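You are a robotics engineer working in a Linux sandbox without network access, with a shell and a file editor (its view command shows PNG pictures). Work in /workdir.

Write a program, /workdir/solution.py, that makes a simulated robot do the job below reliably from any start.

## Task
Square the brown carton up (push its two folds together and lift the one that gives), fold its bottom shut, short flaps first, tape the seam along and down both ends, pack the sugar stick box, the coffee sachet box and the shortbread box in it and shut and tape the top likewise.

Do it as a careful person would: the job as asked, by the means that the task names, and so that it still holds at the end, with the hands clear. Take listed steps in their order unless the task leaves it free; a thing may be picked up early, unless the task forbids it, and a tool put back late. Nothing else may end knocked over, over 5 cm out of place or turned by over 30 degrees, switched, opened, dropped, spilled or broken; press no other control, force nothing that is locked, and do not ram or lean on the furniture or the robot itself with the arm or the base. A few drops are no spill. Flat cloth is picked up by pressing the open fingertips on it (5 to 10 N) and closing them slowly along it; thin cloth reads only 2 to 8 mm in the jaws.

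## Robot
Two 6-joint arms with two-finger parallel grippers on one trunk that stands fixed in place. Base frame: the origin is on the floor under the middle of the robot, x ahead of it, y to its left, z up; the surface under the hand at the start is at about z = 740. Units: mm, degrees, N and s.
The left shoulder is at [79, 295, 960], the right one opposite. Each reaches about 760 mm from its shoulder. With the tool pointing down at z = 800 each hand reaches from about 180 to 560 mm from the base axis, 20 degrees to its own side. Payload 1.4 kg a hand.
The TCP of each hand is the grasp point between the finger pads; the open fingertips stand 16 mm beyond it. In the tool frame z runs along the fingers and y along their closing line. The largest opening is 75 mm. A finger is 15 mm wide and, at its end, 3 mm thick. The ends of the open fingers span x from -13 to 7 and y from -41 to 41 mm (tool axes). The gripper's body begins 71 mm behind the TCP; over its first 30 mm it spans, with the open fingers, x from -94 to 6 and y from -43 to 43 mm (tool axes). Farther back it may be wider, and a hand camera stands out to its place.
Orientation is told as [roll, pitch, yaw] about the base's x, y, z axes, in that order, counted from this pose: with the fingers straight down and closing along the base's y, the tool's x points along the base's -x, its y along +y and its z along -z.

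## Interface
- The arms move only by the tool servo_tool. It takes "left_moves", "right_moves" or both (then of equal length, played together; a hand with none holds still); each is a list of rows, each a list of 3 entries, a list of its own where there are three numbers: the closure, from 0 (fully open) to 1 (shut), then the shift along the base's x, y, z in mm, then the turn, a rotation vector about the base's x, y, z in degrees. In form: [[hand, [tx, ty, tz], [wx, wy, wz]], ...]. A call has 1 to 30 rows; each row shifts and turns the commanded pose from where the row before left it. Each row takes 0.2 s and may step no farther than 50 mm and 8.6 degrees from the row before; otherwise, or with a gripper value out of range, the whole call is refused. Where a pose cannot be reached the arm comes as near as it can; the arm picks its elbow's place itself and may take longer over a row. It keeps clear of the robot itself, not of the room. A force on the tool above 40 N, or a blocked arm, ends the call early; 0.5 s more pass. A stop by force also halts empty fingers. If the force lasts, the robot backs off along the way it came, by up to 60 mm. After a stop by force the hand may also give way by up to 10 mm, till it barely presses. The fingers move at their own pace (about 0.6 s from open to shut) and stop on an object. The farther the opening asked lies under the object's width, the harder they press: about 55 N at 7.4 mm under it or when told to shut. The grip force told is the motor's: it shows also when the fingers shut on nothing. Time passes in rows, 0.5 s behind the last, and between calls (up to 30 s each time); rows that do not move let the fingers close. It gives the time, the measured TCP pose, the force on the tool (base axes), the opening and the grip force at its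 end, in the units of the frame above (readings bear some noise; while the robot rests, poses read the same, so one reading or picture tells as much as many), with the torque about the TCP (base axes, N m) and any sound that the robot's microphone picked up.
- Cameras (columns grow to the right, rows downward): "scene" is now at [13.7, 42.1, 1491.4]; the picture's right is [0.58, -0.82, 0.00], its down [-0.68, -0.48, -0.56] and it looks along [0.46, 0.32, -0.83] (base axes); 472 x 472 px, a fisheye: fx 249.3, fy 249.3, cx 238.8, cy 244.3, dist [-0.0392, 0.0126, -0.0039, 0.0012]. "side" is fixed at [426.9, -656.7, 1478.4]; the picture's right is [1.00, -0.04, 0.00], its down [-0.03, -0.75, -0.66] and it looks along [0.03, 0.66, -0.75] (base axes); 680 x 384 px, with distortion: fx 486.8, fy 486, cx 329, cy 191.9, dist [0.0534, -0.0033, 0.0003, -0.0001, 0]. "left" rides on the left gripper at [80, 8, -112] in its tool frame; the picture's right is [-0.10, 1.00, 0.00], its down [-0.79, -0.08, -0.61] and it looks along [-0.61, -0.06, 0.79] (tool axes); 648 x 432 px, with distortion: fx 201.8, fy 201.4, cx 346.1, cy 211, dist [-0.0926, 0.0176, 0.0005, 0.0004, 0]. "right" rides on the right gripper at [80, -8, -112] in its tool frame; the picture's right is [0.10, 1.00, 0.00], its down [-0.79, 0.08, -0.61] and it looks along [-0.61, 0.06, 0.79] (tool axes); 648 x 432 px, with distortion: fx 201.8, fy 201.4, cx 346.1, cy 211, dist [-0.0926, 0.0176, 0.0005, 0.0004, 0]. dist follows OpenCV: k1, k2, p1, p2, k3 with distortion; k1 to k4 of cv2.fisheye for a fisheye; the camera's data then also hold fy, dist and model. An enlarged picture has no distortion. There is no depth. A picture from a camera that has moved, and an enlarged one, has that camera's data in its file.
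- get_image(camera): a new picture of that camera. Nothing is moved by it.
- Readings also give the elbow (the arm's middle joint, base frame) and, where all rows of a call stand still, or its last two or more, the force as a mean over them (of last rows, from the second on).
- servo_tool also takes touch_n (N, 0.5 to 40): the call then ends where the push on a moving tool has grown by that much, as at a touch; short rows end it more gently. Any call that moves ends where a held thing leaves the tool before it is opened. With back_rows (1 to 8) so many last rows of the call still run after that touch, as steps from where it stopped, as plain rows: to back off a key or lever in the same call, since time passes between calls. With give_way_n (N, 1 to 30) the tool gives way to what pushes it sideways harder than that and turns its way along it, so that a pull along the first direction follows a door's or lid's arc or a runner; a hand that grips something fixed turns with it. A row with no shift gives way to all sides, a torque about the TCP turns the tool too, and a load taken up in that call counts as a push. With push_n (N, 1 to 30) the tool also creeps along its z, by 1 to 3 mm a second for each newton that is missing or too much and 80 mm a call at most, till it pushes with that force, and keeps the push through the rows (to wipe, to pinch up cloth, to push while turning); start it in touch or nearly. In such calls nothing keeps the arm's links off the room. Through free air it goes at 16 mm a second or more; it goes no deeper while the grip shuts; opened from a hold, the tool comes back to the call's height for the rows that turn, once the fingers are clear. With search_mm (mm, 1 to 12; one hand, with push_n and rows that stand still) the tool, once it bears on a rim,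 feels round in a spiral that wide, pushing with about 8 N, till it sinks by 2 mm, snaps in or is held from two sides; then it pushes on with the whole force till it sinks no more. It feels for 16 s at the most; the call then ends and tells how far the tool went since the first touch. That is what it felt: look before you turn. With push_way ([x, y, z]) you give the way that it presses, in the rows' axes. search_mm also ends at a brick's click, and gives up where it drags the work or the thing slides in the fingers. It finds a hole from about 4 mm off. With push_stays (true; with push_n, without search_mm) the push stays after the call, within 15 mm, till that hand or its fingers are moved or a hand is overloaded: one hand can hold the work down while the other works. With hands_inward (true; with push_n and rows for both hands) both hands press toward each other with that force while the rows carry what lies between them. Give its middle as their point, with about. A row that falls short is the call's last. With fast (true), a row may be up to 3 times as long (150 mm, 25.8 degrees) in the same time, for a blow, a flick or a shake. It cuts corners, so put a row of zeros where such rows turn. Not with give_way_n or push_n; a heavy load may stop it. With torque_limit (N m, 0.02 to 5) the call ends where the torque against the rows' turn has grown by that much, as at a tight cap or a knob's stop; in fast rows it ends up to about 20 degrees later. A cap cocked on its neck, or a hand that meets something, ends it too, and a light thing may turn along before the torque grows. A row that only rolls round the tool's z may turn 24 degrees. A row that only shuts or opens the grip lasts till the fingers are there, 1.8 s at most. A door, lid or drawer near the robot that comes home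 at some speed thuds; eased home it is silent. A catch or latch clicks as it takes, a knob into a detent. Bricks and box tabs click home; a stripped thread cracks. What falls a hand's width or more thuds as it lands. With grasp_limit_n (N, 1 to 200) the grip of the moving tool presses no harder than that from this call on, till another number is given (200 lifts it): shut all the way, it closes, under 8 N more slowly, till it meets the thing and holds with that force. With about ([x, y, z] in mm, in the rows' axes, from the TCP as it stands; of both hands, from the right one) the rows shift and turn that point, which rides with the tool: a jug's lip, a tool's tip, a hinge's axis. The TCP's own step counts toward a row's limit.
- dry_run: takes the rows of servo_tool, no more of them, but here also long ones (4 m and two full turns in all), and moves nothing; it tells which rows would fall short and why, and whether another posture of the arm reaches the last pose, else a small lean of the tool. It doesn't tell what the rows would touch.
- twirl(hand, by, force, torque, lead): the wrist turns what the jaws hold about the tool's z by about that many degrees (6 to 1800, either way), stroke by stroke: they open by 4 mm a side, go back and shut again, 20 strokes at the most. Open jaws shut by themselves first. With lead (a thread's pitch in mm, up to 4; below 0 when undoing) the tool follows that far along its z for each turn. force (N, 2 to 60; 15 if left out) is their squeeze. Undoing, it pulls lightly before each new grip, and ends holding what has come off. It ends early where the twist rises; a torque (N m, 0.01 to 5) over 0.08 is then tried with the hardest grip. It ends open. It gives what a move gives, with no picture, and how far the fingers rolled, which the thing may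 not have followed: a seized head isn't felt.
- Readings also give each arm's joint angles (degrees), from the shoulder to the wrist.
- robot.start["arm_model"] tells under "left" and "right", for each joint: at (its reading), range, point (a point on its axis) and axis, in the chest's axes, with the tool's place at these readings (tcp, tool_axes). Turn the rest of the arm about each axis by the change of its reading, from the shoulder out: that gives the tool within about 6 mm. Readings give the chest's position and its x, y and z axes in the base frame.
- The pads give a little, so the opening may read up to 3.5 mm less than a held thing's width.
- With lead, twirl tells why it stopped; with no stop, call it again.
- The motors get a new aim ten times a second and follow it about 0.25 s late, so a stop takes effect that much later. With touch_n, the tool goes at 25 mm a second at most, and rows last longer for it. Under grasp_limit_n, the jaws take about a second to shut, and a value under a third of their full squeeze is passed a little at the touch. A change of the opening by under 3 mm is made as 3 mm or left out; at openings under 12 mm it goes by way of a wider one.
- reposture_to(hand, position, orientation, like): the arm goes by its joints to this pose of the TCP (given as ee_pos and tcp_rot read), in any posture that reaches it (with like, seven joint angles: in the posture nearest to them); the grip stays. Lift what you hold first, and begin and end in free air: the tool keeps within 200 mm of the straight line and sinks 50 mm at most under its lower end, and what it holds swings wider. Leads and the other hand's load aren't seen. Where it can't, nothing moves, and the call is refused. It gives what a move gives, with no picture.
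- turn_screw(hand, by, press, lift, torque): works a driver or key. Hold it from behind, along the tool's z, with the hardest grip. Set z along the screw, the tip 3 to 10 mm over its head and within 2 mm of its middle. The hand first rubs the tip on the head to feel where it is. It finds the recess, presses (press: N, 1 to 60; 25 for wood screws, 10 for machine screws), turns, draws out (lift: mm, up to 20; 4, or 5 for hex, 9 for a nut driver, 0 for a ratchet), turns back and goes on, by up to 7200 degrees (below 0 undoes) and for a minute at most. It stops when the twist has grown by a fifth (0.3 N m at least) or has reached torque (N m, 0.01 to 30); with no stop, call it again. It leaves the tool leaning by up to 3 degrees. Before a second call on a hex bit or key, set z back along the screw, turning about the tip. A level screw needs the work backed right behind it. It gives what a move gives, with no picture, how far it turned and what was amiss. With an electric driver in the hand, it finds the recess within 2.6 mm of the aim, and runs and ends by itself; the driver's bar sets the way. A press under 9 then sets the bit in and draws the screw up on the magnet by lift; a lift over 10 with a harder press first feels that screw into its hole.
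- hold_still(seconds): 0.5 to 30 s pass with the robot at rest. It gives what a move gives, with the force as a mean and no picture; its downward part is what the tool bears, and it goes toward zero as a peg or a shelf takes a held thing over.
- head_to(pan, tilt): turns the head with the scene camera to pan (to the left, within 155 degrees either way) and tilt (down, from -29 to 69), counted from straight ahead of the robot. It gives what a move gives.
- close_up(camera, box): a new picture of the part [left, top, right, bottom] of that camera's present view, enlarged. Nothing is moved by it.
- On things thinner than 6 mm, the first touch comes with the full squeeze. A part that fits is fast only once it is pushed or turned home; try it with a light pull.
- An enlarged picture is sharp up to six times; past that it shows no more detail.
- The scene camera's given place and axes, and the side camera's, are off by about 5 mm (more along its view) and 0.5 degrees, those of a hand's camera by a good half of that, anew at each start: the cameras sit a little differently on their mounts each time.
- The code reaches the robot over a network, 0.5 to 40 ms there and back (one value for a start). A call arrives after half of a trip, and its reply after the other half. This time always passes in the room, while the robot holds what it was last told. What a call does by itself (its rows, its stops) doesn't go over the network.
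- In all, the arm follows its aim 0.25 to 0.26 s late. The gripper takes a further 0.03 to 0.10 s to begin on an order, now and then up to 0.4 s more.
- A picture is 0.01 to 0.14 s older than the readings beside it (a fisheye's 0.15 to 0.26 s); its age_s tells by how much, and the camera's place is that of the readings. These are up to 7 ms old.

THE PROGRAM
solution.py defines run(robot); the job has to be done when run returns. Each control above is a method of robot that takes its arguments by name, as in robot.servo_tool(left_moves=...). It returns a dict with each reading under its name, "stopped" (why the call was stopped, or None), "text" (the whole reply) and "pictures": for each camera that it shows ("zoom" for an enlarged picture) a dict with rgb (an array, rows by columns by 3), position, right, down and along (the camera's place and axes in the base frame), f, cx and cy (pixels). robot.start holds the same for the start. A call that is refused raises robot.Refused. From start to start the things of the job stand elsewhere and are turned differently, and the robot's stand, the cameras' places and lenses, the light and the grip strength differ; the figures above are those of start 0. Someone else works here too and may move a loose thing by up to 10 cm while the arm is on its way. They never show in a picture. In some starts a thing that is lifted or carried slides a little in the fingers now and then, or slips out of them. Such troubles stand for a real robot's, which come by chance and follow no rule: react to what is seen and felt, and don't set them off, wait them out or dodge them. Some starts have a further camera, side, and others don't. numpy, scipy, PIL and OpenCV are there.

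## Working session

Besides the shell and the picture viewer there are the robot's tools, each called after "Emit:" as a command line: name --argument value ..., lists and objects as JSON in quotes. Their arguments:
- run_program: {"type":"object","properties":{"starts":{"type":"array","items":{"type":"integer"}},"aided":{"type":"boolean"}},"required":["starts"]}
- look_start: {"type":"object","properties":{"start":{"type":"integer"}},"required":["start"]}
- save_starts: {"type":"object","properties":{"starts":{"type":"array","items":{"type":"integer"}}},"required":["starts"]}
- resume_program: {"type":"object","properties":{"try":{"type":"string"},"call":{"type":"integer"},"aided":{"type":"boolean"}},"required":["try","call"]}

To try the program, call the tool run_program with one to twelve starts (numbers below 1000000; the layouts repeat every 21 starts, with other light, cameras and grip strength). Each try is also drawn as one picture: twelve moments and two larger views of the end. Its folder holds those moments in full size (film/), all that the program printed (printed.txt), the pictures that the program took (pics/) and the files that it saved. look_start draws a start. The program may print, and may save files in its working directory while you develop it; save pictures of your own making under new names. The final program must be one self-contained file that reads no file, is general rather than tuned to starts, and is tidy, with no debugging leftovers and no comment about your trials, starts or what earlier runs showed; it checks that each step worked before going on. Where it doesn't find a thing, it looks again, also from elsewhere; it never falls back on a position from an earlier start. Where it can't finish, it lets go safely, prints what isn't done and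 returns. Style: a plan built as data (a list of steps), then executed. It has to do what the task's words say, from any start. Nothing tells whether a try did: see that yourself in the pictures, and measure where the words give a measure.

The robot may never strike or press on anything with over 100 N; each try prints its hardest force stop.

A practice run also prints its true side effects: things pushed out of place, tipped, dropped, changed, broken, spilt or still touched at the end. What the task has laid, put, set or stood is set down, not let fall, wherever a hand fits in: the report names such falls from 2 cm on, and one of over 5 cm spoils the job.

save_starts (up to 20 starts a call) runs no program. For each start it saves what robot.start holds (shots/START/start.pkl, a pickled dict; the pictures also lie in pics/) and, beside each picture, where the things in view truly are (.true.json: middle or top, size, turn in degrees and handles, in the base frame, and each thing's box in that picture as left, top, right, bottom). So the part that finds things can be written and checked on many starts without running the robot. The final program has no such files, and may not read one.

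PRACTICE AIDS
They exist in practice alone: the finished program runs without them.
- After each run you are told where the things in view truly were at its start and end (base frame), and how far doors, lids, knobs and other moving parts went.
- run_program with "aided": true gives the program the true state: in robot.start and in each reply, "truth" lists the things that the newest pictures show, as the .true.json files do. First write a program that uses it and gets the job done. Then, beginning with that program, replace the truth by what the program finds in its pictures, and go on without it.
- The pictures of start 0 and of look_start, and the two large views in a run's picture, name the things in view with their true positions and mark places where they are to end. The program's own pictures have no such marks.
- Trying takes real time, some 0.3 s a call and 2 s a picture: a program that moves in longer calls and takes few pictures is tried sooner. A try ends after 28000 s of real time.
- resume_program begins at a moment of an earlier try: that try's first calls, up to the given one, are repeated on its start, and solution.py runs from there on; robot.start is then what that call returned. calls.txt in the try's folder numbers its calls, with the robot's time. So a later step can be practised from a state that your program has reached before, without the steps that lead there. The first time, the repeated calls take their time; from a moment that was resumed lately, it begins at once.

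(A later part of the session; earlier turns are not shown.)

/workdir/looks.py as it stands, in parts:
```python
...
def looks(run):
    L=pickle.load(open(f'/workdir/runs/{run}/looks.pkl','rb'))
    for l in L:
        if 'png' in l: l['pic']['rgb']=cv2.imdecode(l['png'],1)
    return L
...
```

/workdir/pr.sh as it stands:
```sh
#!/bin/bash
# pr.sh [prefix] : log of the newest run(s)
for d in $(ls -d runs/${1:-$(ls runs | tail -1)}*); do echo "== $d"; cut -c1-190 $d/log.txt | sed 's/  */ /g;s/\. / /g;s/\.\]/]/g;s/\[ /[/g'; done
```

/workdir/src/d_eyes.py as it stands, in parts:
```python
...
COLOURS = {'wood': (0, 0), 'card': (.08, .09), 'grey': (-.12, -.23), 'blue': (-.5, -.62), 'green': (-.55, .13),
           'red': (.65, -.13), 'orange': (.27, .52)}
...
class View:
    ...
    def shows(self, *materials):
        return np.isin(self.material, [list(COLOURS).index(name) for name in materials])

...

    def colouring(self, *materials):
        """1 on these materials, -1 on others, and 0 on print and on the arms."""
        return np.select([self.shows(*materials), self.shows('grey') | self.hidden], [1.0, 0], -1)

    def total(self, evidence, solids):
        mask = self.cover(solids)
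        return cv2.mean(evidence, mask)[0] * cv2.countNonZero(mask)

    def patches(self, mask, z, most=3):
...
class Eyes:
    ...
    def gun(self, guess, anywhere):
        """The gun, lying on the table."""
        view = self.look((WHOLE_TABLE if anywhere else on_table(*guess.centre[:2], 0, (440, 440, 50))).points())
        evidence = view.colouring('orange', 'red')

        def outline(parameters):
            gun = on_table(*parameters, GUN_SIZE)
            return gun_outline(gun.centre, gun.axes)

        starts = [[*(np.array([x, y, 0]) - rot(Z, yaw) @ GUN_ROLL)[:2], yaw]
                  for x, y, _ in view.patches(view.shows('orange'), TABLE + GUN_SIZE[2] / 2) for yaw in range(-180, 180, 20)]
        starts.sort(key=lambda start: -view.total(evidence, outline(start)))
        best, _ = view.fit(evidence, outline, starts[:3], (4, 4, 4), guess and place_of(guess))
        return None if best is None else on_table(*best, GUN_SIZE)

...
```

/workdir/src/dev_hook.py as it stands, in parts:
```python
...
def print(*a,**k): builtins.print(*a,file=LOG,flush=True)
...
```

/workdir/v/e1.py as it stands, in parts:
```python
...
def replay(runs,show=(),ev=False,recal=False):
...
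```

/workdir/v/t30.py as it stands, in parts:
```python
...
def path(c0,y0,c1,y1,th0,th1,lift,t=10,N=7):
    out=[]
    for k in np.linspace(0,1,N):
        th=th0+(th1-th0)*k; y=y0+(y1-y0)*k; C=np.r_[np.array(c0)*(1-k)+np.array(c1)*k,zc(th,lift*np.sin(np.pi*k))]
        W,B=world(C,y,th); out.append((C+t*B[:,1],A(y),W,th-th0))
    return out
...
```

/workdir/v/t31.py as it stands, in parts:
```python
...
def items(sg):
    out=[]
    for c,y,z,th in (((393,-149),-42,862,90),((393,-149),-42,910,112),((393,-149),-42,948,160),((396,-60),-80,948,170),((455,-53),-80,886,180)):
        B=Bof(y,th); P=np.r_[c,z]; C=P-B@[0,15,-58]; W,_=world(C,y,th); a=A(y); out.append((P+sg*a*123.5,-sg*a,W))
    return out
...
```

Emit:
run_program --starts '[0,1,2,3]' --aided true

```text
start 0: the program ran to its end; ended at 977 s after 415 calls; force stops 0; side effects: none; picture: runs/111_start0/film.png
truly, at the start (base frame, mm): brown carton middle [418.0, -45.0, 742.0], turned -94.0 degrees; sugar stick box middle [376.0, 278.0, 758.0], turned -68.0 degrees; brown carton inside top [373.0, -42.0, 828.0], turned -94.0 degrees; coffee sachet box middle [395.0, 153.0, 760.0], turned -14.0 degrees; shortbread box middle [524.0, 367.0, 757.0], turned -8.0 degrees; brown carton left bottom flap middle [330.0, -4.0, 749.0], turned to 0.0 degrees (shut 90.0, open 0.0); brown carton front bottom flap middle [324.0, -39.0, 742.0], turned to 0.0 degrees (shut 90.0, open 0.0); brown carton left wall middle [420.0, -10.0, 749.0], turned to 2.0 degrees (shut 90.0, open 0.0); brown carton back bottom flap middle [313.0, -208.0, 752.0], turned to 0.0 degrees (shut 90.0, open 0.0); brown carton right bottom flap middle [315.0, -244.0, 745.0], turned to -0.0 degrees (shut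 90.0, open 0.0); brown carton back wall middle [407.0, -214.0, 752.0], turned to 178.0 degrees (shut 90.0, open 0.0); brown carton left top flap middle [510.0, -15.0, 749.0], turned to 0.0 degrees (shut 90.0, open 0.0); brown carton right wall middle [405.0, -249.0, 745.0], turned to 2.0 degrees (shut 90.0, open 0.0); brown carton front top flap middle [511.0, -51.0, 742.0], turned to 0.0 degrees (shut 90.0, open 0.0); brown carton back top flap middle [500.0, -220.0, 752.0], turned to 0.0 degrees (shut 90.0, open 0.0); brown carton right top flap middle [494.0, -255.0, 745.0], turned to -0.0 degrees (shut 90.0, open 0.0)
truly, at the end (base frame, mm): brown carton middle [489.0, -5.0, 792.0], turned -35.0 degrees; sugar stick box middle [491.0, -61.0, 765.0], turned -34.0 degrees; brown carton inside top [439.0, -76.0, 748.0], turned -35.0 degrees; coffee sachet box middle [448.0, -114.0, 766.0], turned -36.0 degrees; shortbread box middle [455.0, -114.0, 804.0], turned -33.0 degrees; brown carton back wall middle [395.0, -151.0, 792.0], turned to 92.2 degrees (shut 90.0, open 0.0); red tape gun middle [610.0, -420.0, 769.0], turned 6.0 degrees
truly, parts that move: brown carton left bottom flap turns from 90 (shut) to 0 (open) degrees: 0 at the start, 0 to 153.7 on the way, 89.7 at the end; brown carton front bottom flap turns from 90 (shut) to 0 (open) degrees: 0 at the start, -3.1 to 90.4 on the way, 90 at the end; brown carton left wall turns from 90 (shut) to 0 (open) degrees: 2 at the start, 2 to 135 on the way, 87.8 at the end; brown carton back bottom flap turns from 90 (shut) to 0 (open) degrees: 0 at the start, -4.1 to 90.3 on the way, 90 at the end; brown carton right bottom flap turns from 90 (shut) to 0 (open) degrees: -0 at the start, -0 to 97 on the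 way, 89.7 at the end; brown carton back wall turns from 90 (shut) to 0 (open) degrees: 178 at the start, 45 to 178 on the way, 92.2 at the end; brown carton left top flap turns from 90 (shut) to 0 (open) degrees: 0 at the start, 0 to 155.7 on the way, 95 at the end; brown carton right wall turns from 90 (shut) to 0 (open) degrees: 2 at the start, 2 to 135 on the way, 87.8 at the end
| 25 #414 t=977 put the tape gun back: (442,-78) yaw -35 l95 r | stops 0

start 1: the program ran to its end; ended at 524 s after 221 calls; force stops 0; side effects: none; picture: runs/111_start1/film.png
truly, at the start (base frame, mm): brown carton middle [471.0, -60.0, 742.0], turned -88.0 degrees; sugar stick box middle [330.0, 179.0, 758.0], turned 31.0 degrees; brown carton inside top [427.0, -62.0, 828.0], turned -88.0 degrees; coffee sachet box middle [462.0, 197.0, 760.0], turned -97.0 degrees; shortbread box middle [582.0, 190.0, 757.0], turned 12.0 degrees; brown carton left bottom flap middle [380.0, -29.0, 749.0], turned to 0.0 degrees (shut 90.0, open 0.0); brown carton front bottom flap middle [377.0, -64.0, 742.0], turned to 0.0 degrees (shut 90.0, open 0.0); brown carton back bottom flap middle [384.0, -234.0, 752.0], turned to 0.0 degrees (shut 90.0, open 0.0); brown carton left wall middle [470.0, -25.0, 749.0], turned to 2.0 degrees (shut 90.0, open 0.0); brown carton right bottom flap middle [390.0, -269.0, 745.0], turned to -0.0 degrees (shut 90.0, open 0.0); brown carton back wall middle [478.0, -230.0, 752.0], turned to 178.0 degrees (shut 90.0, open 0.0); brown carton left top flap middle [559.0, -21.0, 749.0], turned to 0.0 degrees (shut 90.0, open 0.0); brown carton right wall middle [480.0, -265.0, 745.0], turned to 2.0 degrees (shut 90.0, open 0.0); brown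 carton front top flap middle [565.0, -56.0, 742.0], turned to 0.0 degrees (shut 90.0, open 0.0); brown carton back top flap middle [572.0, -226.0, 752.0], turned to 0.0 degrees (shut 90.0, open 0.0); brown carton right top flap middle [570.0, -261.0, 745.0], turned to -0.0 degrees (shut 90.0, open 0.0)
truly, at the end (base frame, mm): brown carton middle [553.0, 106.0, 836.0], turned -27.0 degrees; sugar stick box middle [330.0, 179.0, 758.0], turned 31.0 degrees; coffee sachet box middle [462.0, 198.0, 760.0], turned -97.0 degrees; shortbread box middle [582.0, 190.0, 757.0], turned 12.0 degrees; brown carton back top flap middle [472.0, -67.0, 884.0], turned to 0.7 degrees (shut 90.0, open 0.0); brown carton left top flap middle [400.0, 65.0, 905.0], turned to 0.1 degrees (shut 90.0, open 0.0); brown carton front top flap middle [545.0, 85.0, 927.0], turned to -1.2 degrees (shut 90.0, open 0.0); brown carton back wall middle [481.0, -46.0, 793.0], turned to 92.3 degrees (shut 90.0, open 0.0); brown carton right top flap middle [617.0, -46.0, 899.0], turned to 0.0 degrees (shut 90.0, open 0.0); brown carton left wall middle [408.0, 86.0, 818.0], turned to 87.7 degrees (shut 90.0, open 0.0); brown carton back bottom flap middle [505.0, 3.0, 755.0], turned to 90.1 degrees (shut 90.0, open 0.0); brown carton left bottom flap middle [452.0, 78.0, 772.0], turned to 89.9 degrees (shut 90.0, open 0.0); brown carton right wall middle [625.0, -26.0, 812.0], turned to 87.7 degrees (shut 90.0, open 0.0); brown carton front bottom flap middle [538.0, 80.0, 776.0], turned to 90.2 degrees (shut 90.0, open 0.0); brown carton right bottom flap middle [590.0, 3.0, 767.0], turned to 89.9 degrees (shut 90.0, open 0.0); red tape gun middle [457.0, -419.0, 769.0], turned 57.0 degrees
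truly, parts that move: brown carton left bottom flap turns from 90 (shut) to 0 (open) degrees: 0 at the start, 0 to 149.7 on the way, 89.9 at the end; brown carton front bottom flap turns from 90 (shut) to 0 (open) degrees: 0 at the start, -1.9 to 90.3 on the way, 90.2 at the end; brown carton back bottom flap turns from 90 (shut) to 0 (open) degrees: 0 at the start, -1.4 to 90.3 on the way, 90.1 at the end; brown carton left wall turns from 90 (shut) to 0 (open) degrees: 2 at the start, 2 to 135 on the way, 87.7 at the end; brown carton right bottom flap turns from 90 (shut) to 0 (open) degrees: -0 at the start, -0 to 93.4 on the way, 89.9 at the end; brown carton back wall turns from 90 (shut) to 0 (open) degrees: 178 at the start, 45 to 178 on the way, 92.3 at the end; brown carton left top flap turns from 90 (shut) to 0 (open) degrees: 0 at the start, 0 to 0.2 on the way, 0.1 at the end; brown carton right wall turns from 90 (shut) to 0 (open) degrees: 2 at the start, 2 to 135 on the way, 87.7 at the end
FAILED stand it upright: the left hand has not got the flap (jaws at 0.0 mm) | 216 (522,34) yaw -26 tip 9 roll -5 dz 9  | 13 #209 t=504 lay the carton down: (450,-68) yaw -33 tip 90  | stops 0

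start 2: the program ran to its end; ended at 529 s after 224 calls; force stops 0; side effects: none; picture: runs/111_start2/film.png
truly, at the start (base frame, mm): brown carton middle [339.0, -45.0, 742.0], turned -90.0 degrees; sugar stick box middle [318.0, 294.0, 758.0], turned 85.0 degrees; brown carton inside top [294.0, -45.0, 828.0], turned -90.0 degrees; coffee sachet box middle [410.0, 192.0, 760.0], turned -80.0 degrees; shortbread box middle [564.0, 231.0, 757.0], turned -20.0 degrees; brown carton left bottom flap middle [249.0, -9.0, 749.0], turned to 0.0 degrees (shut 90.0, open 0.0); brown carton front bottom flap middle [245.0, -44.0, 742.0], turned to 0.0 degrees (shut 90.0, open 0.0); brown carton left wall middle [339.0, -10.0, 749.0], turned to 2.0 degrees (shut 90.0, open 0.0); brown carton back bottom flap middle [244.0, -214.0, 752.0], turned to 0.0 degrees (shut 90.0, open 0.0); brown carton back wall middle [338.0, -215.0, 752.0], turned to 178.0 degrees (shut 90.0, open 0.0); brown carton left top flap middle [429.0, -10.0, 749.0], turned to 0.0 degrees (shut 90.0, open 0.0); brown carton front top flap middle [433.0, -45.0, 742.0], turned to 0.0 degrees (shut 90.0, open 0.0); brown carton right bottom flap middle [248.0, -249.0, 745.0], turned to -0.0 degrees (shut 90.0, open 0.0); brown carton right wall middle [338.0, -250.0, 745.0], turned to 2.0 degrees (shut 90.0, open 0.0); brown carton back top flap middle [432.0, -215.0, 752.0], turned to 0.0 degrees (shut 90.0, open 0.0); brown carton right top flap middle [428.0, -250.0, 745.0], turned to -0.0 degrees (shut 90.0, open 0.0)
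truly, at the end (base frame, mm): brown carton middle [569.0, 133.0, 817.0], turned -29.0 degrees; sugar stick box middle [318.0, 294.0, 758.0], turned 85.0 degrees; coffee sachet box middle [410.0, 193.0, 760.0], turned -80.0 degrees; shortbread box middle [564.0, 231.0, 757.0], turned -20.0 degrees; brown carton back top flap middle [502.0, -32.0, 903.0], turned to 0.2 degrees (shut 90.0, open 0.0); brown carton left top flap middle [436.0, 103.0, 921.0], turned to 0.8 degrees (shut 90.0, open 0.0); brown carton back wall middle [490.0, -22.0, 810.0], turned to 92.3 degrees (shut 90.0, open 0.0); brown carton left wall middle [424.0, 113.0, 833.0], turned to 87.7 degrees (shut 90.0, open 0.0); brown carton front top flap middle [581.0, 123.0, 910.0], turned to -0.6 degrees (shut 90.0, open 0.0); brown carton back bottom flap middle [505.0, 21.0, 761.0], turned to 89.5 degrees (shut 90.0, open 0.0); brown carton left bottom flap middle [457.0, 99.0, 780.0], turned to 89.9 degrees (shut 90.0, open 0.0); brown carton right top flap middle [646.0, -12.0, 883.0], turned to -0.1 degrees (shut 90.0, open 0.0); brown carton front bottom flap middle [542.0, 100.0, 766.0], turned to 90.0 degrees (shut 90.0, open 0.0); brown carton right wall middle [635.0, -3.0, 795.0], turned to 87.7 degrees (shut 90.0, open 0.0); brown carton right bottom flap middle [592.0, 22.0, 755.0], turned to 89.8 degrees (shut 90.0, open 0.0); red tape gun middle [466.0, -431.0, 769.0], turned 50.0 degrees
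truly, parts that move: brown carton left bottom flap turns from 90 (shut) to 0 (open) degrees: 0 at the start, 0 to 153.4 on the way, 89.9 at the end; brown carton front bottom flap turns from 90 (shut) to 0 (open) degrees: 0 at the start, -5 to 90.3 on the way, 90 at the end; brown carton left wall turns from 90 (shut) to 0 (open) degrees: 2 at the start, 2 to 135 on the way, 87.7 at the end; brown carton back bottom flap turns from 90 (shut) to 0 (open) degrees: 0 at the start, -4.5 to 90.3 on the way, 89.5 at the end; brown carton back wall turns from 90 (shut) to 0 (open) degrees: 178 at the start, 45 to 178 on the way, 92.3 at the end; brown carton left top flap turns from 90 (shut) to 0 (open) degrees: 0 at the start, 0 to 1.6 on the way, 0.8 at the end; brown carton front top flap turns from 90 (shut) to 0 (open) degrees: 0 at the start, -3.1 to 4.3 on the way, -0.6 at the end; brown carton right bottom flap turns from 90 (shut) to 0 (open) degrees: -0 at the start, -1.8 to 91.3 on the way, 89.8 at the end
FAILED stand it upright: the left hand has not got the flap (jaws at 0.0 mm) | 219 (532,58) yaw -30 tip -4 roll -9 dz 18  | 13 #212 t=508 lay the carton down: (444,-49) yaw -38 tip 90  | stops 0

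start 3: the program ran to its end; ended at 24 s after 27 calls; force stops 0; side effects: none; picture: runs/111_start3/film.png
truly, at the start (base frame, mm): brown carton middle [495.0, -15.0, 742.0], turned -90.0 degrees; sugar stick box middle [438.0, 166.0, 758.0], turned 31.0 degrees; brown carton inside top [450.0, -15.0, 828.0], turned -90.0 degrees; coffee sachet box middle [497.0, 315.0, 760.0], turned 73.0 degrees; shortbread box middle [648.0, 229.0, 757.0], turned 134.0 degrees; brown carton back bottom flap middle [401.0, -185.0, 752.0], turned to 0.0 degrees (shut 90.0, open 0.0); brown carton front bottom flap middle [401.0, -15.0, 742.0], turned to 0.0 degrees (shut 90.0, open 0.0); brown carton left bottom flap middle [405.0, 20.0, 749.0], turned to 0.0 degrees (shut 90.0, open 0.0); brown carton right bottom flap middle [405.0, -220.0, 745.0], turned to -0.0 degrees (shut 90.0, open 0.0); brown carton back wall middle [495.0, -185.0, 752.0], turned to 178.0 degrees (shut 90.0, open 0.0); brown carton left wall middle [495.0, 20.0, 749.0], turned to 2.0 degrees (shut 90.0, open 0.0); brown carton right wall middle [495.0, -220.0, 745.0], turned to 2.0 degrees (shut 90.0, open 0.0); brown carton back top flap middle [589.0, -185.0, 752.0], turned to 0.0 degrees (shut 90.0, open 0.0); brown carton front top flap middle [589.0, -15.0, 742.0], turned to 0.0 degrees (shut 90.0, open 0.0); brown carton left top flap middle [585.0, 20.0, 749.0], turned to 0.0 degrees (shut 90.0, open 0.0); brown carton right top flap middle [585.0, -220.0, 745.0], turned to -0.0 degrees (shut 90.0, open 0.0)
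truly, at the end (base frame, mm): brown carton middle [495.0, -15.0, 742.0], turned -90.0 degrees; sugar stick box middle [378.0, 183.0, 758.0], turned 27.0 degrees; brown carton inside top [450.0, -15.0, 828.0], turned -90.0 degrees; coffee sachet box middle [497.0, 315.0, 760.0], turned 73.0 degrees; shortbread box middle [648.0, 229.0, 757.0], turned 134.0 degrees; brown carton left bottom flap middle [405.0, 20.0, 749.0], turned to 0.0 degrees (shut 90.0, open 0.0); brown carton left wall middle [495.0, 20.0, 749.0], turned to 2.0 degrees (shut 90.0, open 0.0); brown carton front bottom flap middle [401.0, -15.0, 742.0], turned to 0.0 degrees (shut 90.0, open 0.0); brown carton left top flap middle [585.0, 20.0, 749.0], turned to 0.0 degrees (shut 90.0, open 0.0); brown carton front top flap middle [589.0, -15.0, 742.0], turned to 0.0 degrees (shut 90.0, open 0.0); brown carton back bottom flap middle [401.0, -185.0, 752.0], turned to 0.0 degrees (shut 90.0, open 0.0); brown carton back wall middle [495.0, -185.0, 752.0], turned to 178.0 degrees (shut 90.0, open 0.0); red tape gun middle [549.0, -466.0, 769.0], turned 10.0 degrees; brown carton right bottom flap middle [405.0, -220.0, 745.0], turned to -0.0 degrees (shut 90.0, open 0.0); brown carton right wall middle [495.0, -220.0, 745.0], turned to 2.0 degrees (shut 90.0, open 0.0); brown carton back top flap middle [589.0, -185.0, 752.0], turned to 0.0 degrees (shut 90.0, open 0.0)
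truly, parts that move: brown carton back bottom flap turns from 90 (shut) to 0 (open) degrees: 0 at the start, 0 to 0 on the way, 0 at the end; brown carton front bottom flap turns from 90 (shut) to 0 (open) degrees: 0 at the start, 0 to 0 on the way, 0 at the end; brown carton left bottom flap turns from 90 (shut) to 0 (open) degrees: 0 at the start, 0 to 0 on the way, 0 at the end; brown carton right bottom flap turns from 90 (shut) to 0 (open) degrees: -0 at the start, -0 to -0 on the way, -0 at the end; brown carton back wall turns from 90 (shut) to 0 (open) degrees: 178 at the start, 178 to 178 on the way, 178 at the end; brown carton left wall turns from 90 (shut) to 0 (open) degrees: 2 at the start, 2 to 2 on the way, 2 at the end; brown carton right wall turns from 90 (shut) to 0 (open) degrees: 2 at the start, 2 to 2 on the way, 2 at the end; brown carton back top flap turns from 90 (shut) to 0 (open) degrees: 0 at the start, 0 to 0 on the way, 0 at the end
FAILED set the goods ready: stopped in row 5 (left hand): the held thing left the tool; the commanded pose is now the measured one | 22 (495,-100) yaw | 0 #11 t=9 look round: (495,-100) yaw -90 tip 90 al 2    | stops 1
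```

```bash
cd /workdir && ./pr.sh 111 | cut -c1-150 | grep -v "bend\|leave_fla\|take_flap\|shut_on\|see.*err \[\|room\|calibrate\|push_flap\|^ [0-9]* hold_flap\|^ [0-9]* fold_long\|fingertip" | sed 's/np.float64//g;s/\(\.[0-9]\)[0-9]*/\1/g'
```

```text
== runs/111_start0
0 #11 t=12 look round: (412,-130) yaw -93 tip 90 al 2 
1 #12 t=12 set the goods ready: (412,-130) yaw -93 tip 90 al 2 
2 #21 t=32 slide the carton into place: (426,-188) yaw -81 tip 90 al 2 
3 #43 t=110 square the carton up: (402,-52) yaw -81 tip 90 al 94 
4 #55 t=146 stand it bottom up: (454,-79) yaw -42 al 84 
5 #63 t=162 lay the tape gun ready: (454,-79) yaw -42 al 84 
6 #94 t=230 fold the left bottom flap: (443,-68) yaw -40 l94 r20 
7 #118 t=294 fold the right bottom flap: (458,-64) yaw -40 l93 r82 f34 
8 #138 t=336 fold the long bottom flaps: (440,-81) yaw -36 l93 r90 f90 b38 
 tips 8.7 10.0
 lev -1.3 [(10.7), (10.8)]
 lev -2.6 [(9.8), (11.1)]
9 #155 t=358 hold the bottom shut: (440,-82) yaw -36 l93 r90 f90 b90 
10 #170 t=395 take the tape gun: (440,-83) yaw -36 l93 r90 f90 b90 
11 #194 t=449 tape the bottom: (438,-84) yaw -36 l93 r90 f90 b90 rip rip rip rip rip rip rip rip rip rip rip rip snap
12 #199 t=468 lay the tape gun aside: (438,-84) yaw -36 l93 r90 f90 b90 
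13 #211 t=506 lay the carton down: (456,-67) yaw -38 tip 90 
14 #223 t=538 stand it upright: (441,-68) yaw -42 
15 #240 t=580 pack the sugar stick box: (446,-62) yaw -42 [32.8 41.2 -27.8] yaw 0 tilt 3 
 see 243 goods cof [4.7 3.7 7 ]
16 #257 t=622 pack the coffee sachet box: (446,-62) yaw -42 [28.7 -27.3 -25.8] yaw -2 tilt 3 
17 #274 t=662 pack the shortbread box: (446,-62) yaw -42 [35.3 -22.6 11.2] yaw 0 tilt 3 
18 #304 t=727 fold the left top flap: (452,-66) yaw -42 l95 r21 
19 #328 t=789 fold the right top flap: (455,-66) yaw -41 l95 r88 f36 
20 #345 t=828 fold the long top flaps: (442,-77) yaw -35 l95 r90 f90 b38 
 tips 9.0 10.1
 lev -1.0 [(10.7), (10.9)]
 lev -1.9 [(9.8), (10.7)]
21 #362 t=851 hold the top shut: (442,-77) yaw -35 l95 r90 f90 b89 
22 #376 t=885 take the tape gun again: (442,-77) yaw -35 l95 r90 f90 b89 
23 #401 t=940 tape the top: (442,-78) yaw -35 l95 r90 f90 b90 rip snap rip rip rip rip rip rip rip rip rip rip rip snap rip snap
24 #406 t=960 lay the tape gun down: (442,-78) yaw -35 l95 r90 f90 b90 
25 #414 t=977 put the tape gun back: (442,-78) yaw -35 l95 r90 f90 b90 
== runs/111_start1
 see 10 goods cof [10.5 1.8 -1.7]
0 #11 t=12 look round: (474,-145) yaw -88 tip 90 al 2 
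1 #12 t=12 set the goods ready: (474,-145) yaw -88 tip 90 al 2 
2 #21 t=32 slide the carton into place: (460,-194) yaw -78 tip 90 al 2 
3 #43 t=108 square the carton up: (430,-68) yaw -78 tip 90 al 94 
 see 48 carton (432,-74) yaw -77 tip 90 al 98 TRUE (430,-68) yaw -78 tip 90 al 94 
4 #55 t=143 stand it bottom up: (442,-84) yaw -43 al 87 
5 #63 t=159 lay the tape gun ready: (442,-84) yaw -43 al 87 
6 #94 t=227 fold the left bottom flap: (438,-78) yaw -41 l91 r21 
7 #118 t=290 fold the right bottom flap: (441,-83) yaw -42 l91 r82 f34 
8 #138 t=332 fold the long bottom flaps: (438,-86) yaw -36 l91 r90 f90 b37 
 tips -2.1 -0.8
 lev -1.2 [(-1.5), (-0.5)]
 lev -1.5 [(-1.8), (-0.6)]
9 #152 t=352 hold the bottom shut: (438,-88) yaw -36 l91 r90 f90 b90 
10 #167 t=388 take the tape gun: (438,-88) yaw -36 l91 r90 f90 b90 
11 #191 t=443 tape the bottom: (436,-86) yaw -34 l91 r90 f90 b90 rip rip rip rip rip rip rip snap rip snap
12 #196 t=463 lay the tape gun aside: (436,-86) yaw -34 l91 r90 f90 b90 
13 #209 t=504 lay the carton down: (450,-68) yaw -33 tip 90 
FAILED stand it upright: the left hand has not got the flap (jaws at 0.0 mm) | 216 (522,34) yaw -26 tip 9 roll -5 dz 9 
== runs/111_start2
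 see 10 goods sho [-6 -3.4 2 ]
0 #11 t=12 look round: (338,-130) yaw -90 tip 90 al 2 
 see 12 goods sho [-9.1 -4.3 0.8]
1 #12 t=12 set the goods ready: (338,-130) yaw -90 tip 90 al 2 
2 #21 t=34 slide the carton into place: (422,-194) yaw -80 tip 90 al 2 
3 #43 t=110 square the carton up: (400,-64) yaw -82 tip 90 al 94 
4 #55 t=145 stand it bottom up: (454,-80) yaw -44 al 82 
5 #63 t=159 lay the tape gun ready: (454,-80) yaw -44 al 82 
6 #94 t=228 fold the left bottom flap: (443,-65) yaw -44 l94 r19 
7 #118 t=292 fold the right bottom flap: (454,-60) yaw -41 l94 r82 f33 
8 #138 t=334 fold the long bottom flaps: (434,-80) yaw -39 l93 r90 f90 b40 
 see 139 carton (434,-84) yaw -40 al 76 l86 r86 f90 b37 TRUE (434,-80) yaw -39 l93 r90 f90 b40
 tips 10.3 11.3
 lev -1.0 [(12.8), (12.6)]
 lev -2.2 [(11.8), (12.8)]
9 #154 t=357 hold the bottom shut: (433,-82) yaw -39 l93 r90 f90 b88 
10 #168 t=392 take the tape gun: (433,-80) yaw -39 l93 r90 f90 b88 
11 #195 t=450 tape the bottom: (428,-72) yaw -38 l93 r90 f90 b90 rip rip rip rip rip rip rip rip rip rip rip snap
12 #200 t=470 lay the tape gun aside: (428,-72) yaw -38 l93 r90 f90 b90 
 see 204 carton (420,-70) yaw -37 al 84 l86 r86 f90 b90 TRUE (428,-72) yaw -38 l93 r90 f90 b90
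13 #212 t=508 lay the carton down: (444,-49) yaw -38 tip 90 
 see 217 carton (438,-48) yaw -37 tip 90 TRUE (444,-49) yaw -38 tip 90 
FAILED stand it upright: the left hand has not got the flap (jaws at 0.0 mm) | 219 (532,58) yaw -30 tip -4 roll -9 dz 18 
== runs/111_start3
 see 10 goods cof [7 4.6 -7.5]
0 #11 t=9 look round: (495,-100) yaw -90 tip 90 al 2 
 see 15 goods sug [17.5 -4.1 -0.8] cof [6.5 -5.2 -2 ] sug moved [-39.1 12.2]
 see 17 goods cof [18 4.6 -1 ]
 see 19 goods cof [18 4.6 -1 ]
 stop 22 stopped in row 5 (left hand): the held thing left the tool; the commanded pose is now the measured one
 !! 22 ['take_box:1110', 'carry_aside:1125'] stopped in row 5 (left hand): the held thing left the tool; 
FAILED set the goods ready: stopped in row 5 (left hand): the held thing left the tool; the commanded pose is now the measured one | 22 (495,-100) yaw
```

View /workdir/runs/111_start0/film.png

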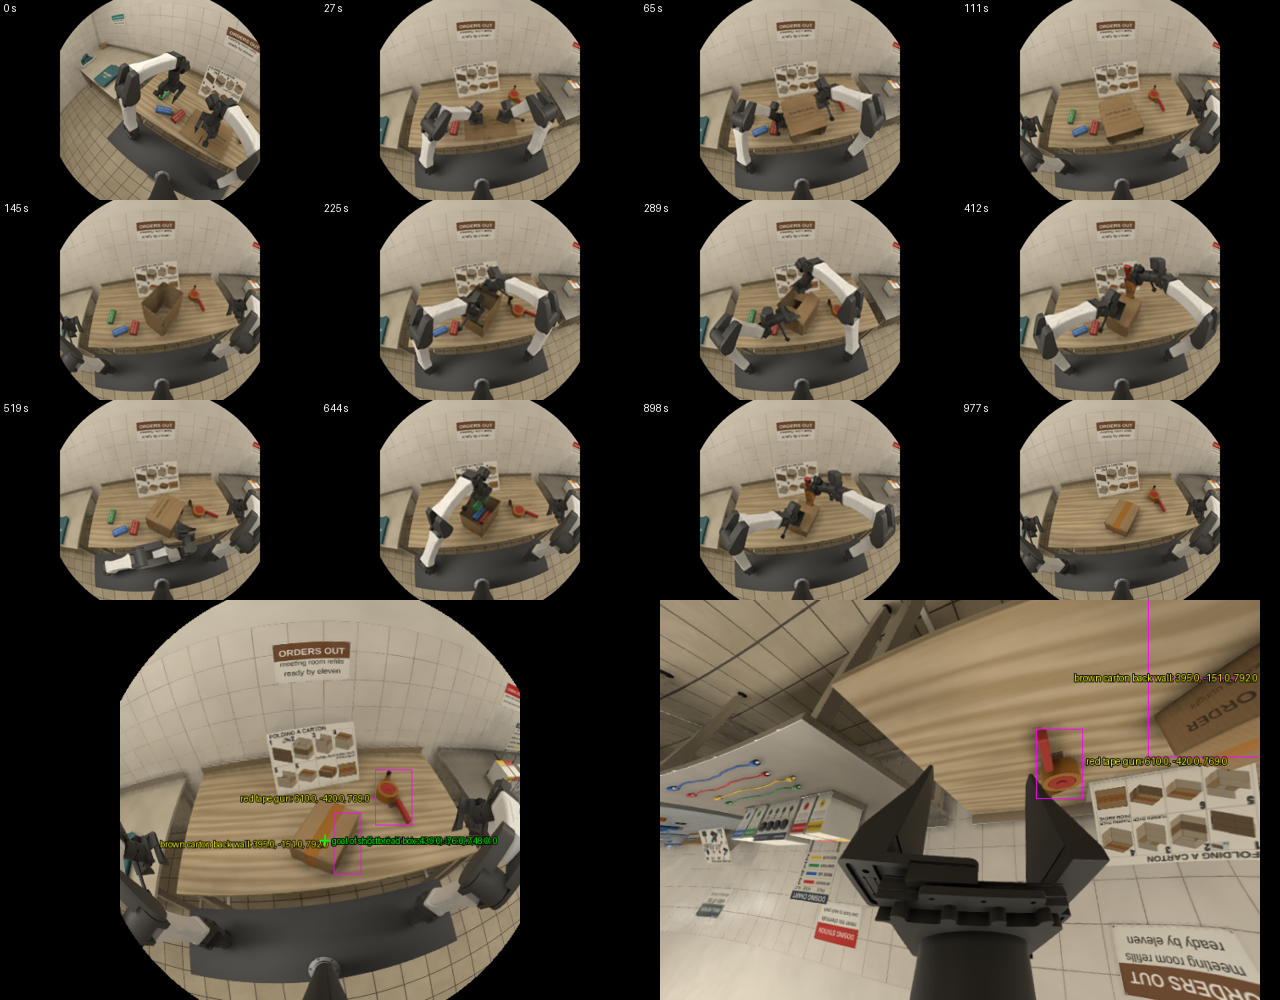

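```bash
cd /workdir && cat v/e1.py; python3 v/e1.py 111_start3:10:19 goods
```

```text
"""replay recorded looks through the real Eyes:  e1.py RUN n1 n2 ... (numbers or kinds)"""
import sys; sys.path.insert(0,'/workdir')
from vis import *
Body.measured,Body.opening=REAL
class Rec(RealEyes):
    def look(s,points):
        l=s.l=s.queue.pop(0); s.body.reading=l['reading']
        for a,x in zip(s.body.arms,l['load']): a.load=x
        s.v=View(l['pic'],s.mount,s.wood,s.body.balls()); s.views.append(s.v); return s.v
def evid(e): return np.dstack([np.clip(128+127*e,0,255)]*3).astype(np.uint8)
def replay(runs,show=(),ev=False,recal=False):
    L=withtruth(sum([looks(r) for r in runs],[])); b=Body(Fake()); e=Rec(b); e.views=[]; ims=[]; lab=[]; done=False
    for i,l in enumerate(L):
        k=l['kind']; e.queue=L[i:]; t0=time.time(); out=''; S=None; g=l['g']; E=None; b.reading=l['reading']
        if not recal or e.wood is None or k=='learn_wood': e.mount,e.wood=l['mount'],l['wood']
        if k=='learn_wood': e.learn_wood(); continue
        if k=='calibrate' and recal and not done: e.calibrate(); done=True; print('mount',e.mount[:3],e.mount[3:].round(2).tolist()); continue
        if not (k in show or l['n'] in show): continue
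        if k=='room': r=e.room(); out=f'{r.front} {r.left} {[(f.centre,f.size) for f in r.fixtures]}'; S=[f.points() for f in r.fixtures]
        elif k=='carton':
            c=e.carton(g,l['anywhere']); t=l['c']; S=[p.points() for p in c.panels()] if c else []; E=e.v.cardness()
            out=cstr(c)+' true '+cstr(t)
        elif k=='goods':
            G=e.goods(g,l['anywhere']) or {}; S=[x.points() for x in G.values()]; E=e.v.colouring('red','green','blue')
            out=' '.join(f"{n[:3]} {np.r_[x.centre[:2]-l['T'][n]['centre'][:2],wrapped(heading(x.axes[:,0])-l['T'][n]['yaw'],180)]}" for n,x in G.items())
        elif k=='gun':
            x=e.gun(g,l['anywhere']); t=l['truth'].get('red tape gun'); S=gun_outline(x.centre,x.axes) if x else []; E=e.v.colouring('orange','red')
            out='none' if x is None else f"{x.centre} "+(f"err {np.r_[x.centre[:2]-t['centre'][:2],wrapped(heading(x.axes[:,0])-t['yaw'])]}" if t else '')
        elif k=='roller':
            D.T=l['T']; P,G=true_gun(g[1]); r=e.roller(b.measured(b.right),*g); out=f'read-true {g[0]-P} '+('none' if r is None else f'err {r[0]-P} {turn_between(G,r[1])}')
            S=gun_outline(r[0]-r[1]@GUN_ROLLER,r[1]) if r else []; E=e.v.colouring('orange','red')
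        else: e.look(0); S=[]
        print(l['n'],k,out.replace('  ',' '),f'{time.time()-t0:.1f}s')
        ims.append(draw(l['pic']['rgb'],e.v,S)); lab.append(l['n'])
        if ev and E is not None: ims.append(evid(E)); lab.append('')
    return ims,lab
if __name__=='__main__':
    I=[];B=[]
    for r in sys.argv[1].split(','):
        r,_,n=r.partition(':'); print('==',r); ims,lab=replay(r.split('+'),[int(x) if x.isdigit() else x for x in sys.argv[2:]+n.split(':')],'ev' in sys.argv,'cal' in sys.argv); I+=ims; B+=lab
    if I: sheet(I,min(len(I),4 if len(I)<9 else 6),scale=.8 if len(I)<9 else .6,labels=B)
== 111_start3
10 goods sug [2.4 0.3 0.7] cof [ 7.  4.6 -7.5] sho [3.8 0.3 1.5] 0.2s
12 goods sug [ 1.3 -0.3 0. ] cof [ 3.3 0.1 -4.9] sho [ 1.2 0.4 -0.5] 0.2s
13 goods sug [ 1.6 -0.4 0.4] cof [ 3.6 0.2 -5.1] sho [ 1.6 0.5 -0.4] 0.2s
15 goods sug [17.5 -4.1 -0.8] cof [ 6.5 -5.2 -2. ] sho [ 1.6 0.5 -0.4] 0.2s
17 goods sug [ 0. -0.7 0.4] cof [18.  4.6 -1. ] sho [ 1.6 0.5 -0.4] 0.2s
19 goods sug [ 0.1 -1.4 -0.7] cof [18.  4.6 -1. ] sho [ 1.6 0.5 -0.4] 0.2s
```

View /workdir/v/a.png

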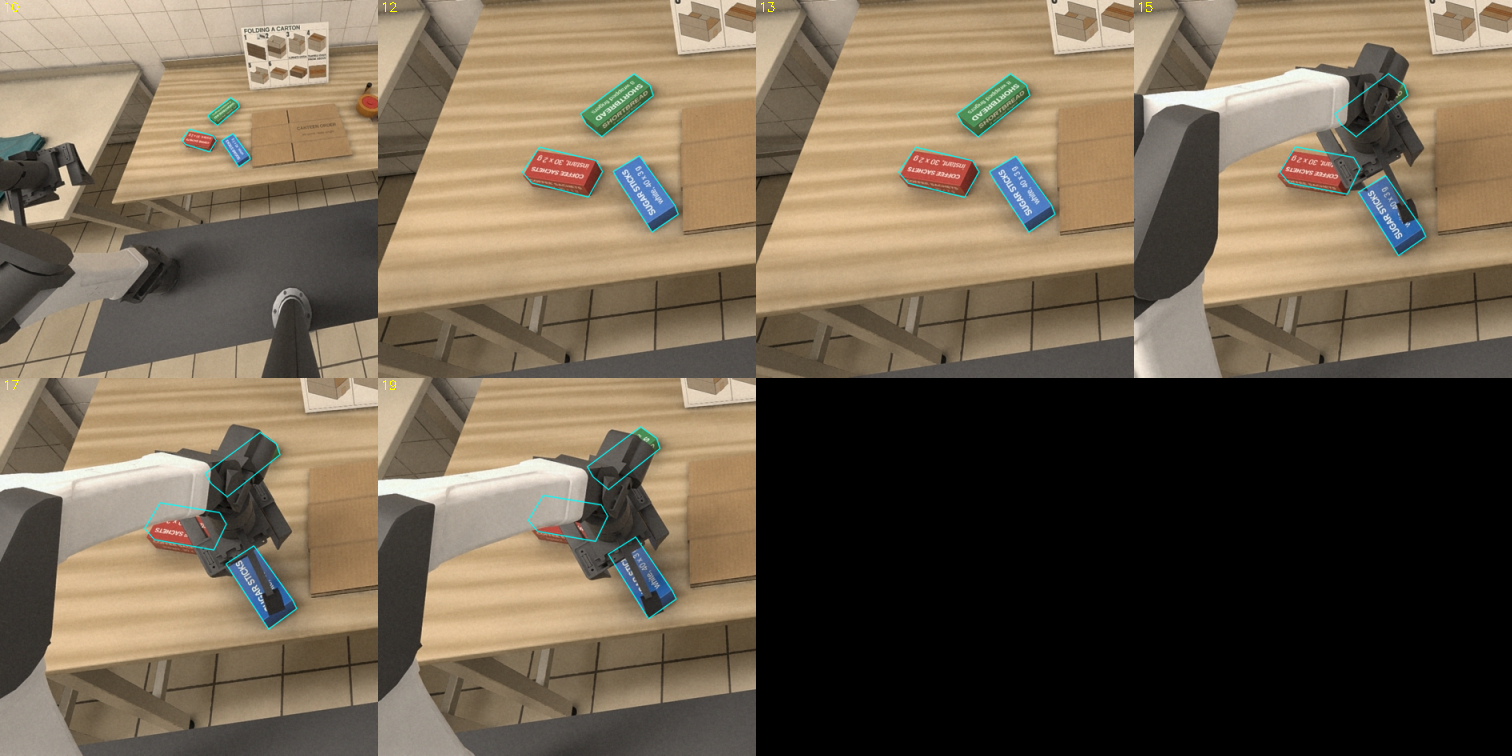

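```bash
cd /workdir && python3 v/e1.py 111_start3:12:17 ev
```

```text
== 111_start3
12 goods sug [ 1.3 -0.3 0. ] cof [ 3.3 0.1 -4.9] sho [ 1.2 0.4 -0.5] 0.2s
17 goods sug [ 0. -0.7 0.4] cof [18.  4.6 -1. ] sho [ 1.6 0.5 -0.4] 0.2s
```

View /workdir/v/a.png

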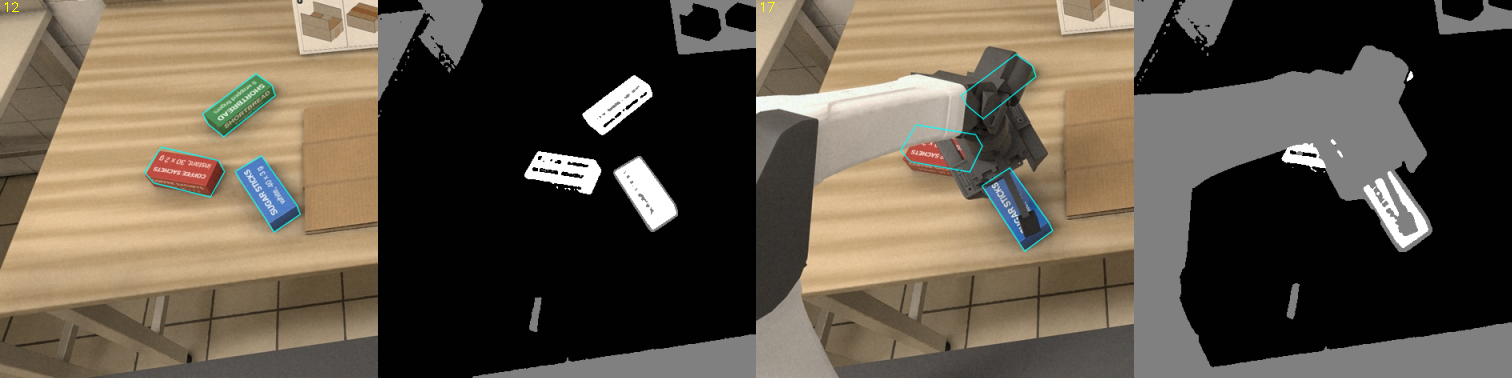

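```bash
cd /workdir && cat > v/g1.py <<'EOF'
import sys; sys.path.insert(0,'/workdir'); sys.path.insert(0,'/workdir/v')
import io,contextlib,re,glob
from e1 import *
E={}
for r in sys.argv[1:]:
  for d in sorted(glob.glob(f'/workdir/runs/{r}*/looks.pkl')):
    f=io.StringIO()
    with contextlib.redirect_stdout(f): replay([d.split('/')[-2]],['goods'])
    for l in f.getvalue().split('\n'):
        for k,v in re.findall(r'(sug|cof|sho) \[([^\]]*)\]',l): E.setdefault(k,[]).append([*map(float,v.split()),d.split('/')[-2],l.split()[0]])
for k,v in E.items():
    a=np.array([x[:3] for x in v]); print(k,len(a),'mean',a.mean(0),'sd',a.std(0),'worst',[x for x in v if max(map(abs,x[:3]))>8][:6])
EOF
python3 v/g1.py 109 111; python3 - <<'EOF'
p='/workdir/src/d_eyes.py'; s=open(p).read()
old=s[s.index('    def colouring('):s.index('    def total(')]
new='''    def colouring(self, *materials):
        """1 on these materials and the print on them, 0 on grey and on the arms, and -1 elsewhere."""
        colour = np.array(COLOURS[materials[0]])
        faint = self.shows('wood', 'card', 'orange') & ((self.tone - self.wood[:2]) @ colour > .3 * colour @ colour)
        mask = cv2.morphologyEx(np.uint8(self.shows(*materials) | faint), cv2.MORPH_CLOSE, np.ones((7, 7)))
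        return np.select([mask > 0, self.shows('grey') | self.hidden], [1.0, 0], -1)

'''
s=s.replace(old,new).replace("colouring('orange', 'red')","colouring('red', 'orange')")
open(p,'w').write(s)
EOF
python3 v/g1.py 109 111; python3 v/e1.py 111_start0,111_start1,111_start2 gun roller
```

```text
sug 30 mean [ 1.  -0.7 -0.1] sd [3.6 1.9 0.8] worst [[17.5, -4.1, -0.8, '111_start3', '15']]
cof 34 mean [ 4.5  0.4 -0.2] sd [4.5 2.5 4.2] worst [[9.4, 3.2, -6.9, '109_start3', '10'], [8.9, 2.1, 1.6, '109_start6', '10'], [10.5, 1.8, -1.7, '111_start1', '10'], [18.0, 4.6, -1.0, '111_start3', '17'], [18.0, 4.6, -1.0, '111_start3', '19']]
sho 38 mean [ 0.9 -0.8  0.8] sd [3.8 1.7 1.2] worst [[-8.9, -2.7, 0.0, '109_start2', '10'], [-10.7, -5.5, 0.6, '109_start2', '12'], [-9.1, -4.3, 0.8, '111_start2', '12']]
sug 30 mean [ 1.  -0.7 -0.1] sd [3.6 1.9 0.9] worst [[17.4, -4.1, -0.7, '111_start3', '15']]
cof 34 mean [ 1.2 -0.7 -0.1] sd [2.6 1.2 1.3] worst []
sho 38 mean [ 0.  -0.9 -0.1] sd [3.8 1.6 0.6] worst [[-10.5, -4.2, -1.8, '109_start2', '10'], [-11.0, -5.8, 0.0, '109_start2', '12'], [-8.9, -3.9, -1.0, '111_start2', '10'], [-10.0, -4.0, -1.1, '111_start2', '12']]
== 111_start0
11 gun [ 615.6 -418.3 769. ] err [ 1.6 3.7 -1.2] 0.2s
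56 gun [ 612.6 -416.9 769. ] err [-1.4 5.1 -0.6] 0.3s
58 gun [ 612.9 -417.4 769. ] err [-1.1 4.6 -0.8] 0.3s
156 gun [ 457. -417.8 769. ]  0.3s
159 gun [ 457. -417.1 769. ] err [-2.  3.9 0.4] 0.3s
169 roller read-true [ -8. -16.9 -7.9] err [-1.6 0.5 0.4] [-0.  1.4 0.9] 0.2s
363 gun [ 451.8 -423.4 769. ]  0.3s
366 gun [ 450.4 -424.3 769. ] err [-1.6 3.7 0.4] 0.3s
375 roller read-true [ -6.1 -15.2 -6. ] err [-1.9 -0.2 0.2] [-0.2 2.  2.3] 0.3s
407 gun [ 447.8 -421.4 769. ] err [-2.2 3.6 -0.2] 0.3s
409 gun [ 448.2 -421.6 769. ] err [-1.8 3.4 -0.7] 0.5s
== 111_start1
11 gun [ 598. -461.1 769. ] err [-4.  7.9 0.6] 0.2s
56 gun [ 598.2 -463.5 769. ] err [-3.8 5.5 -0.2] 0.3s
58 gun [ 598.1 -464.  769. ] err [-3.9 5. -0.2] 0.3s
153 gun [ 458.5 -416.6 769. ]  0.4s
156 gun [ 457. -417.2 769. ] err [-3.  4.8 0.2] 0.4s
166 roller read-true [-11.7 -6.3 -7. ] err [-4.1 -2.  0.2] [-0.6 2.3 2.1] 0.2s
== 111_start2
11 gun [ 418.1 -482.1 769. ] err [-8.9 9.9 1.9] 0.2s
56 gun [ 419.9 -493.  769. ] err [-7.1 10.  0.6] 0.6s
58 gun [ 420.4 -493.6 769. ] err [-6.6 9.4 0.3] 0.6s
155 gun [ 455.6 -416.  769. ]  0.6s
157 gun [ 452.7 -417.5 769. ] err [-9.3 9.5 0.8] 0.3s
167 roller read-true [ 10.4 -15.4 -0.2] err [17.9 -3.8 0.3] [-1.2 -4. -5.2] 0.3s
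```

```bash
cd /workdir && python3 v/e1.py 111_start2,111_start1 roller ev; grep -h calibrate runs/111_start*/log.txt
```

```text
== 111_start2
167 roller read-true [ 10.4 -15.4 -0.2] err [17.9 -3.8 0.3] [-1.2 -4. -5.2] 0.3s
== 111_start1
166 roller read-true [-11.7 -6.3 -7. ] err [-4.1 -2.  0.2] [-0.6 2.3 2.1] 0.3s
   see 7 calibrate [-1.5 -2.2  3.8] [0.03, -0.26, 0.21]
   see 7 calibrate [-1.8  0.5  8.2] [-0.48, -0.17, -0.15]
   see 7 calibrate [ -4.2 -11.6   9.2] [-1.18, 0.47, -0.2]
   see 7 calibrate [ 0.5 -2.1  2.1] [0.52, -0.31, -0.35]
```

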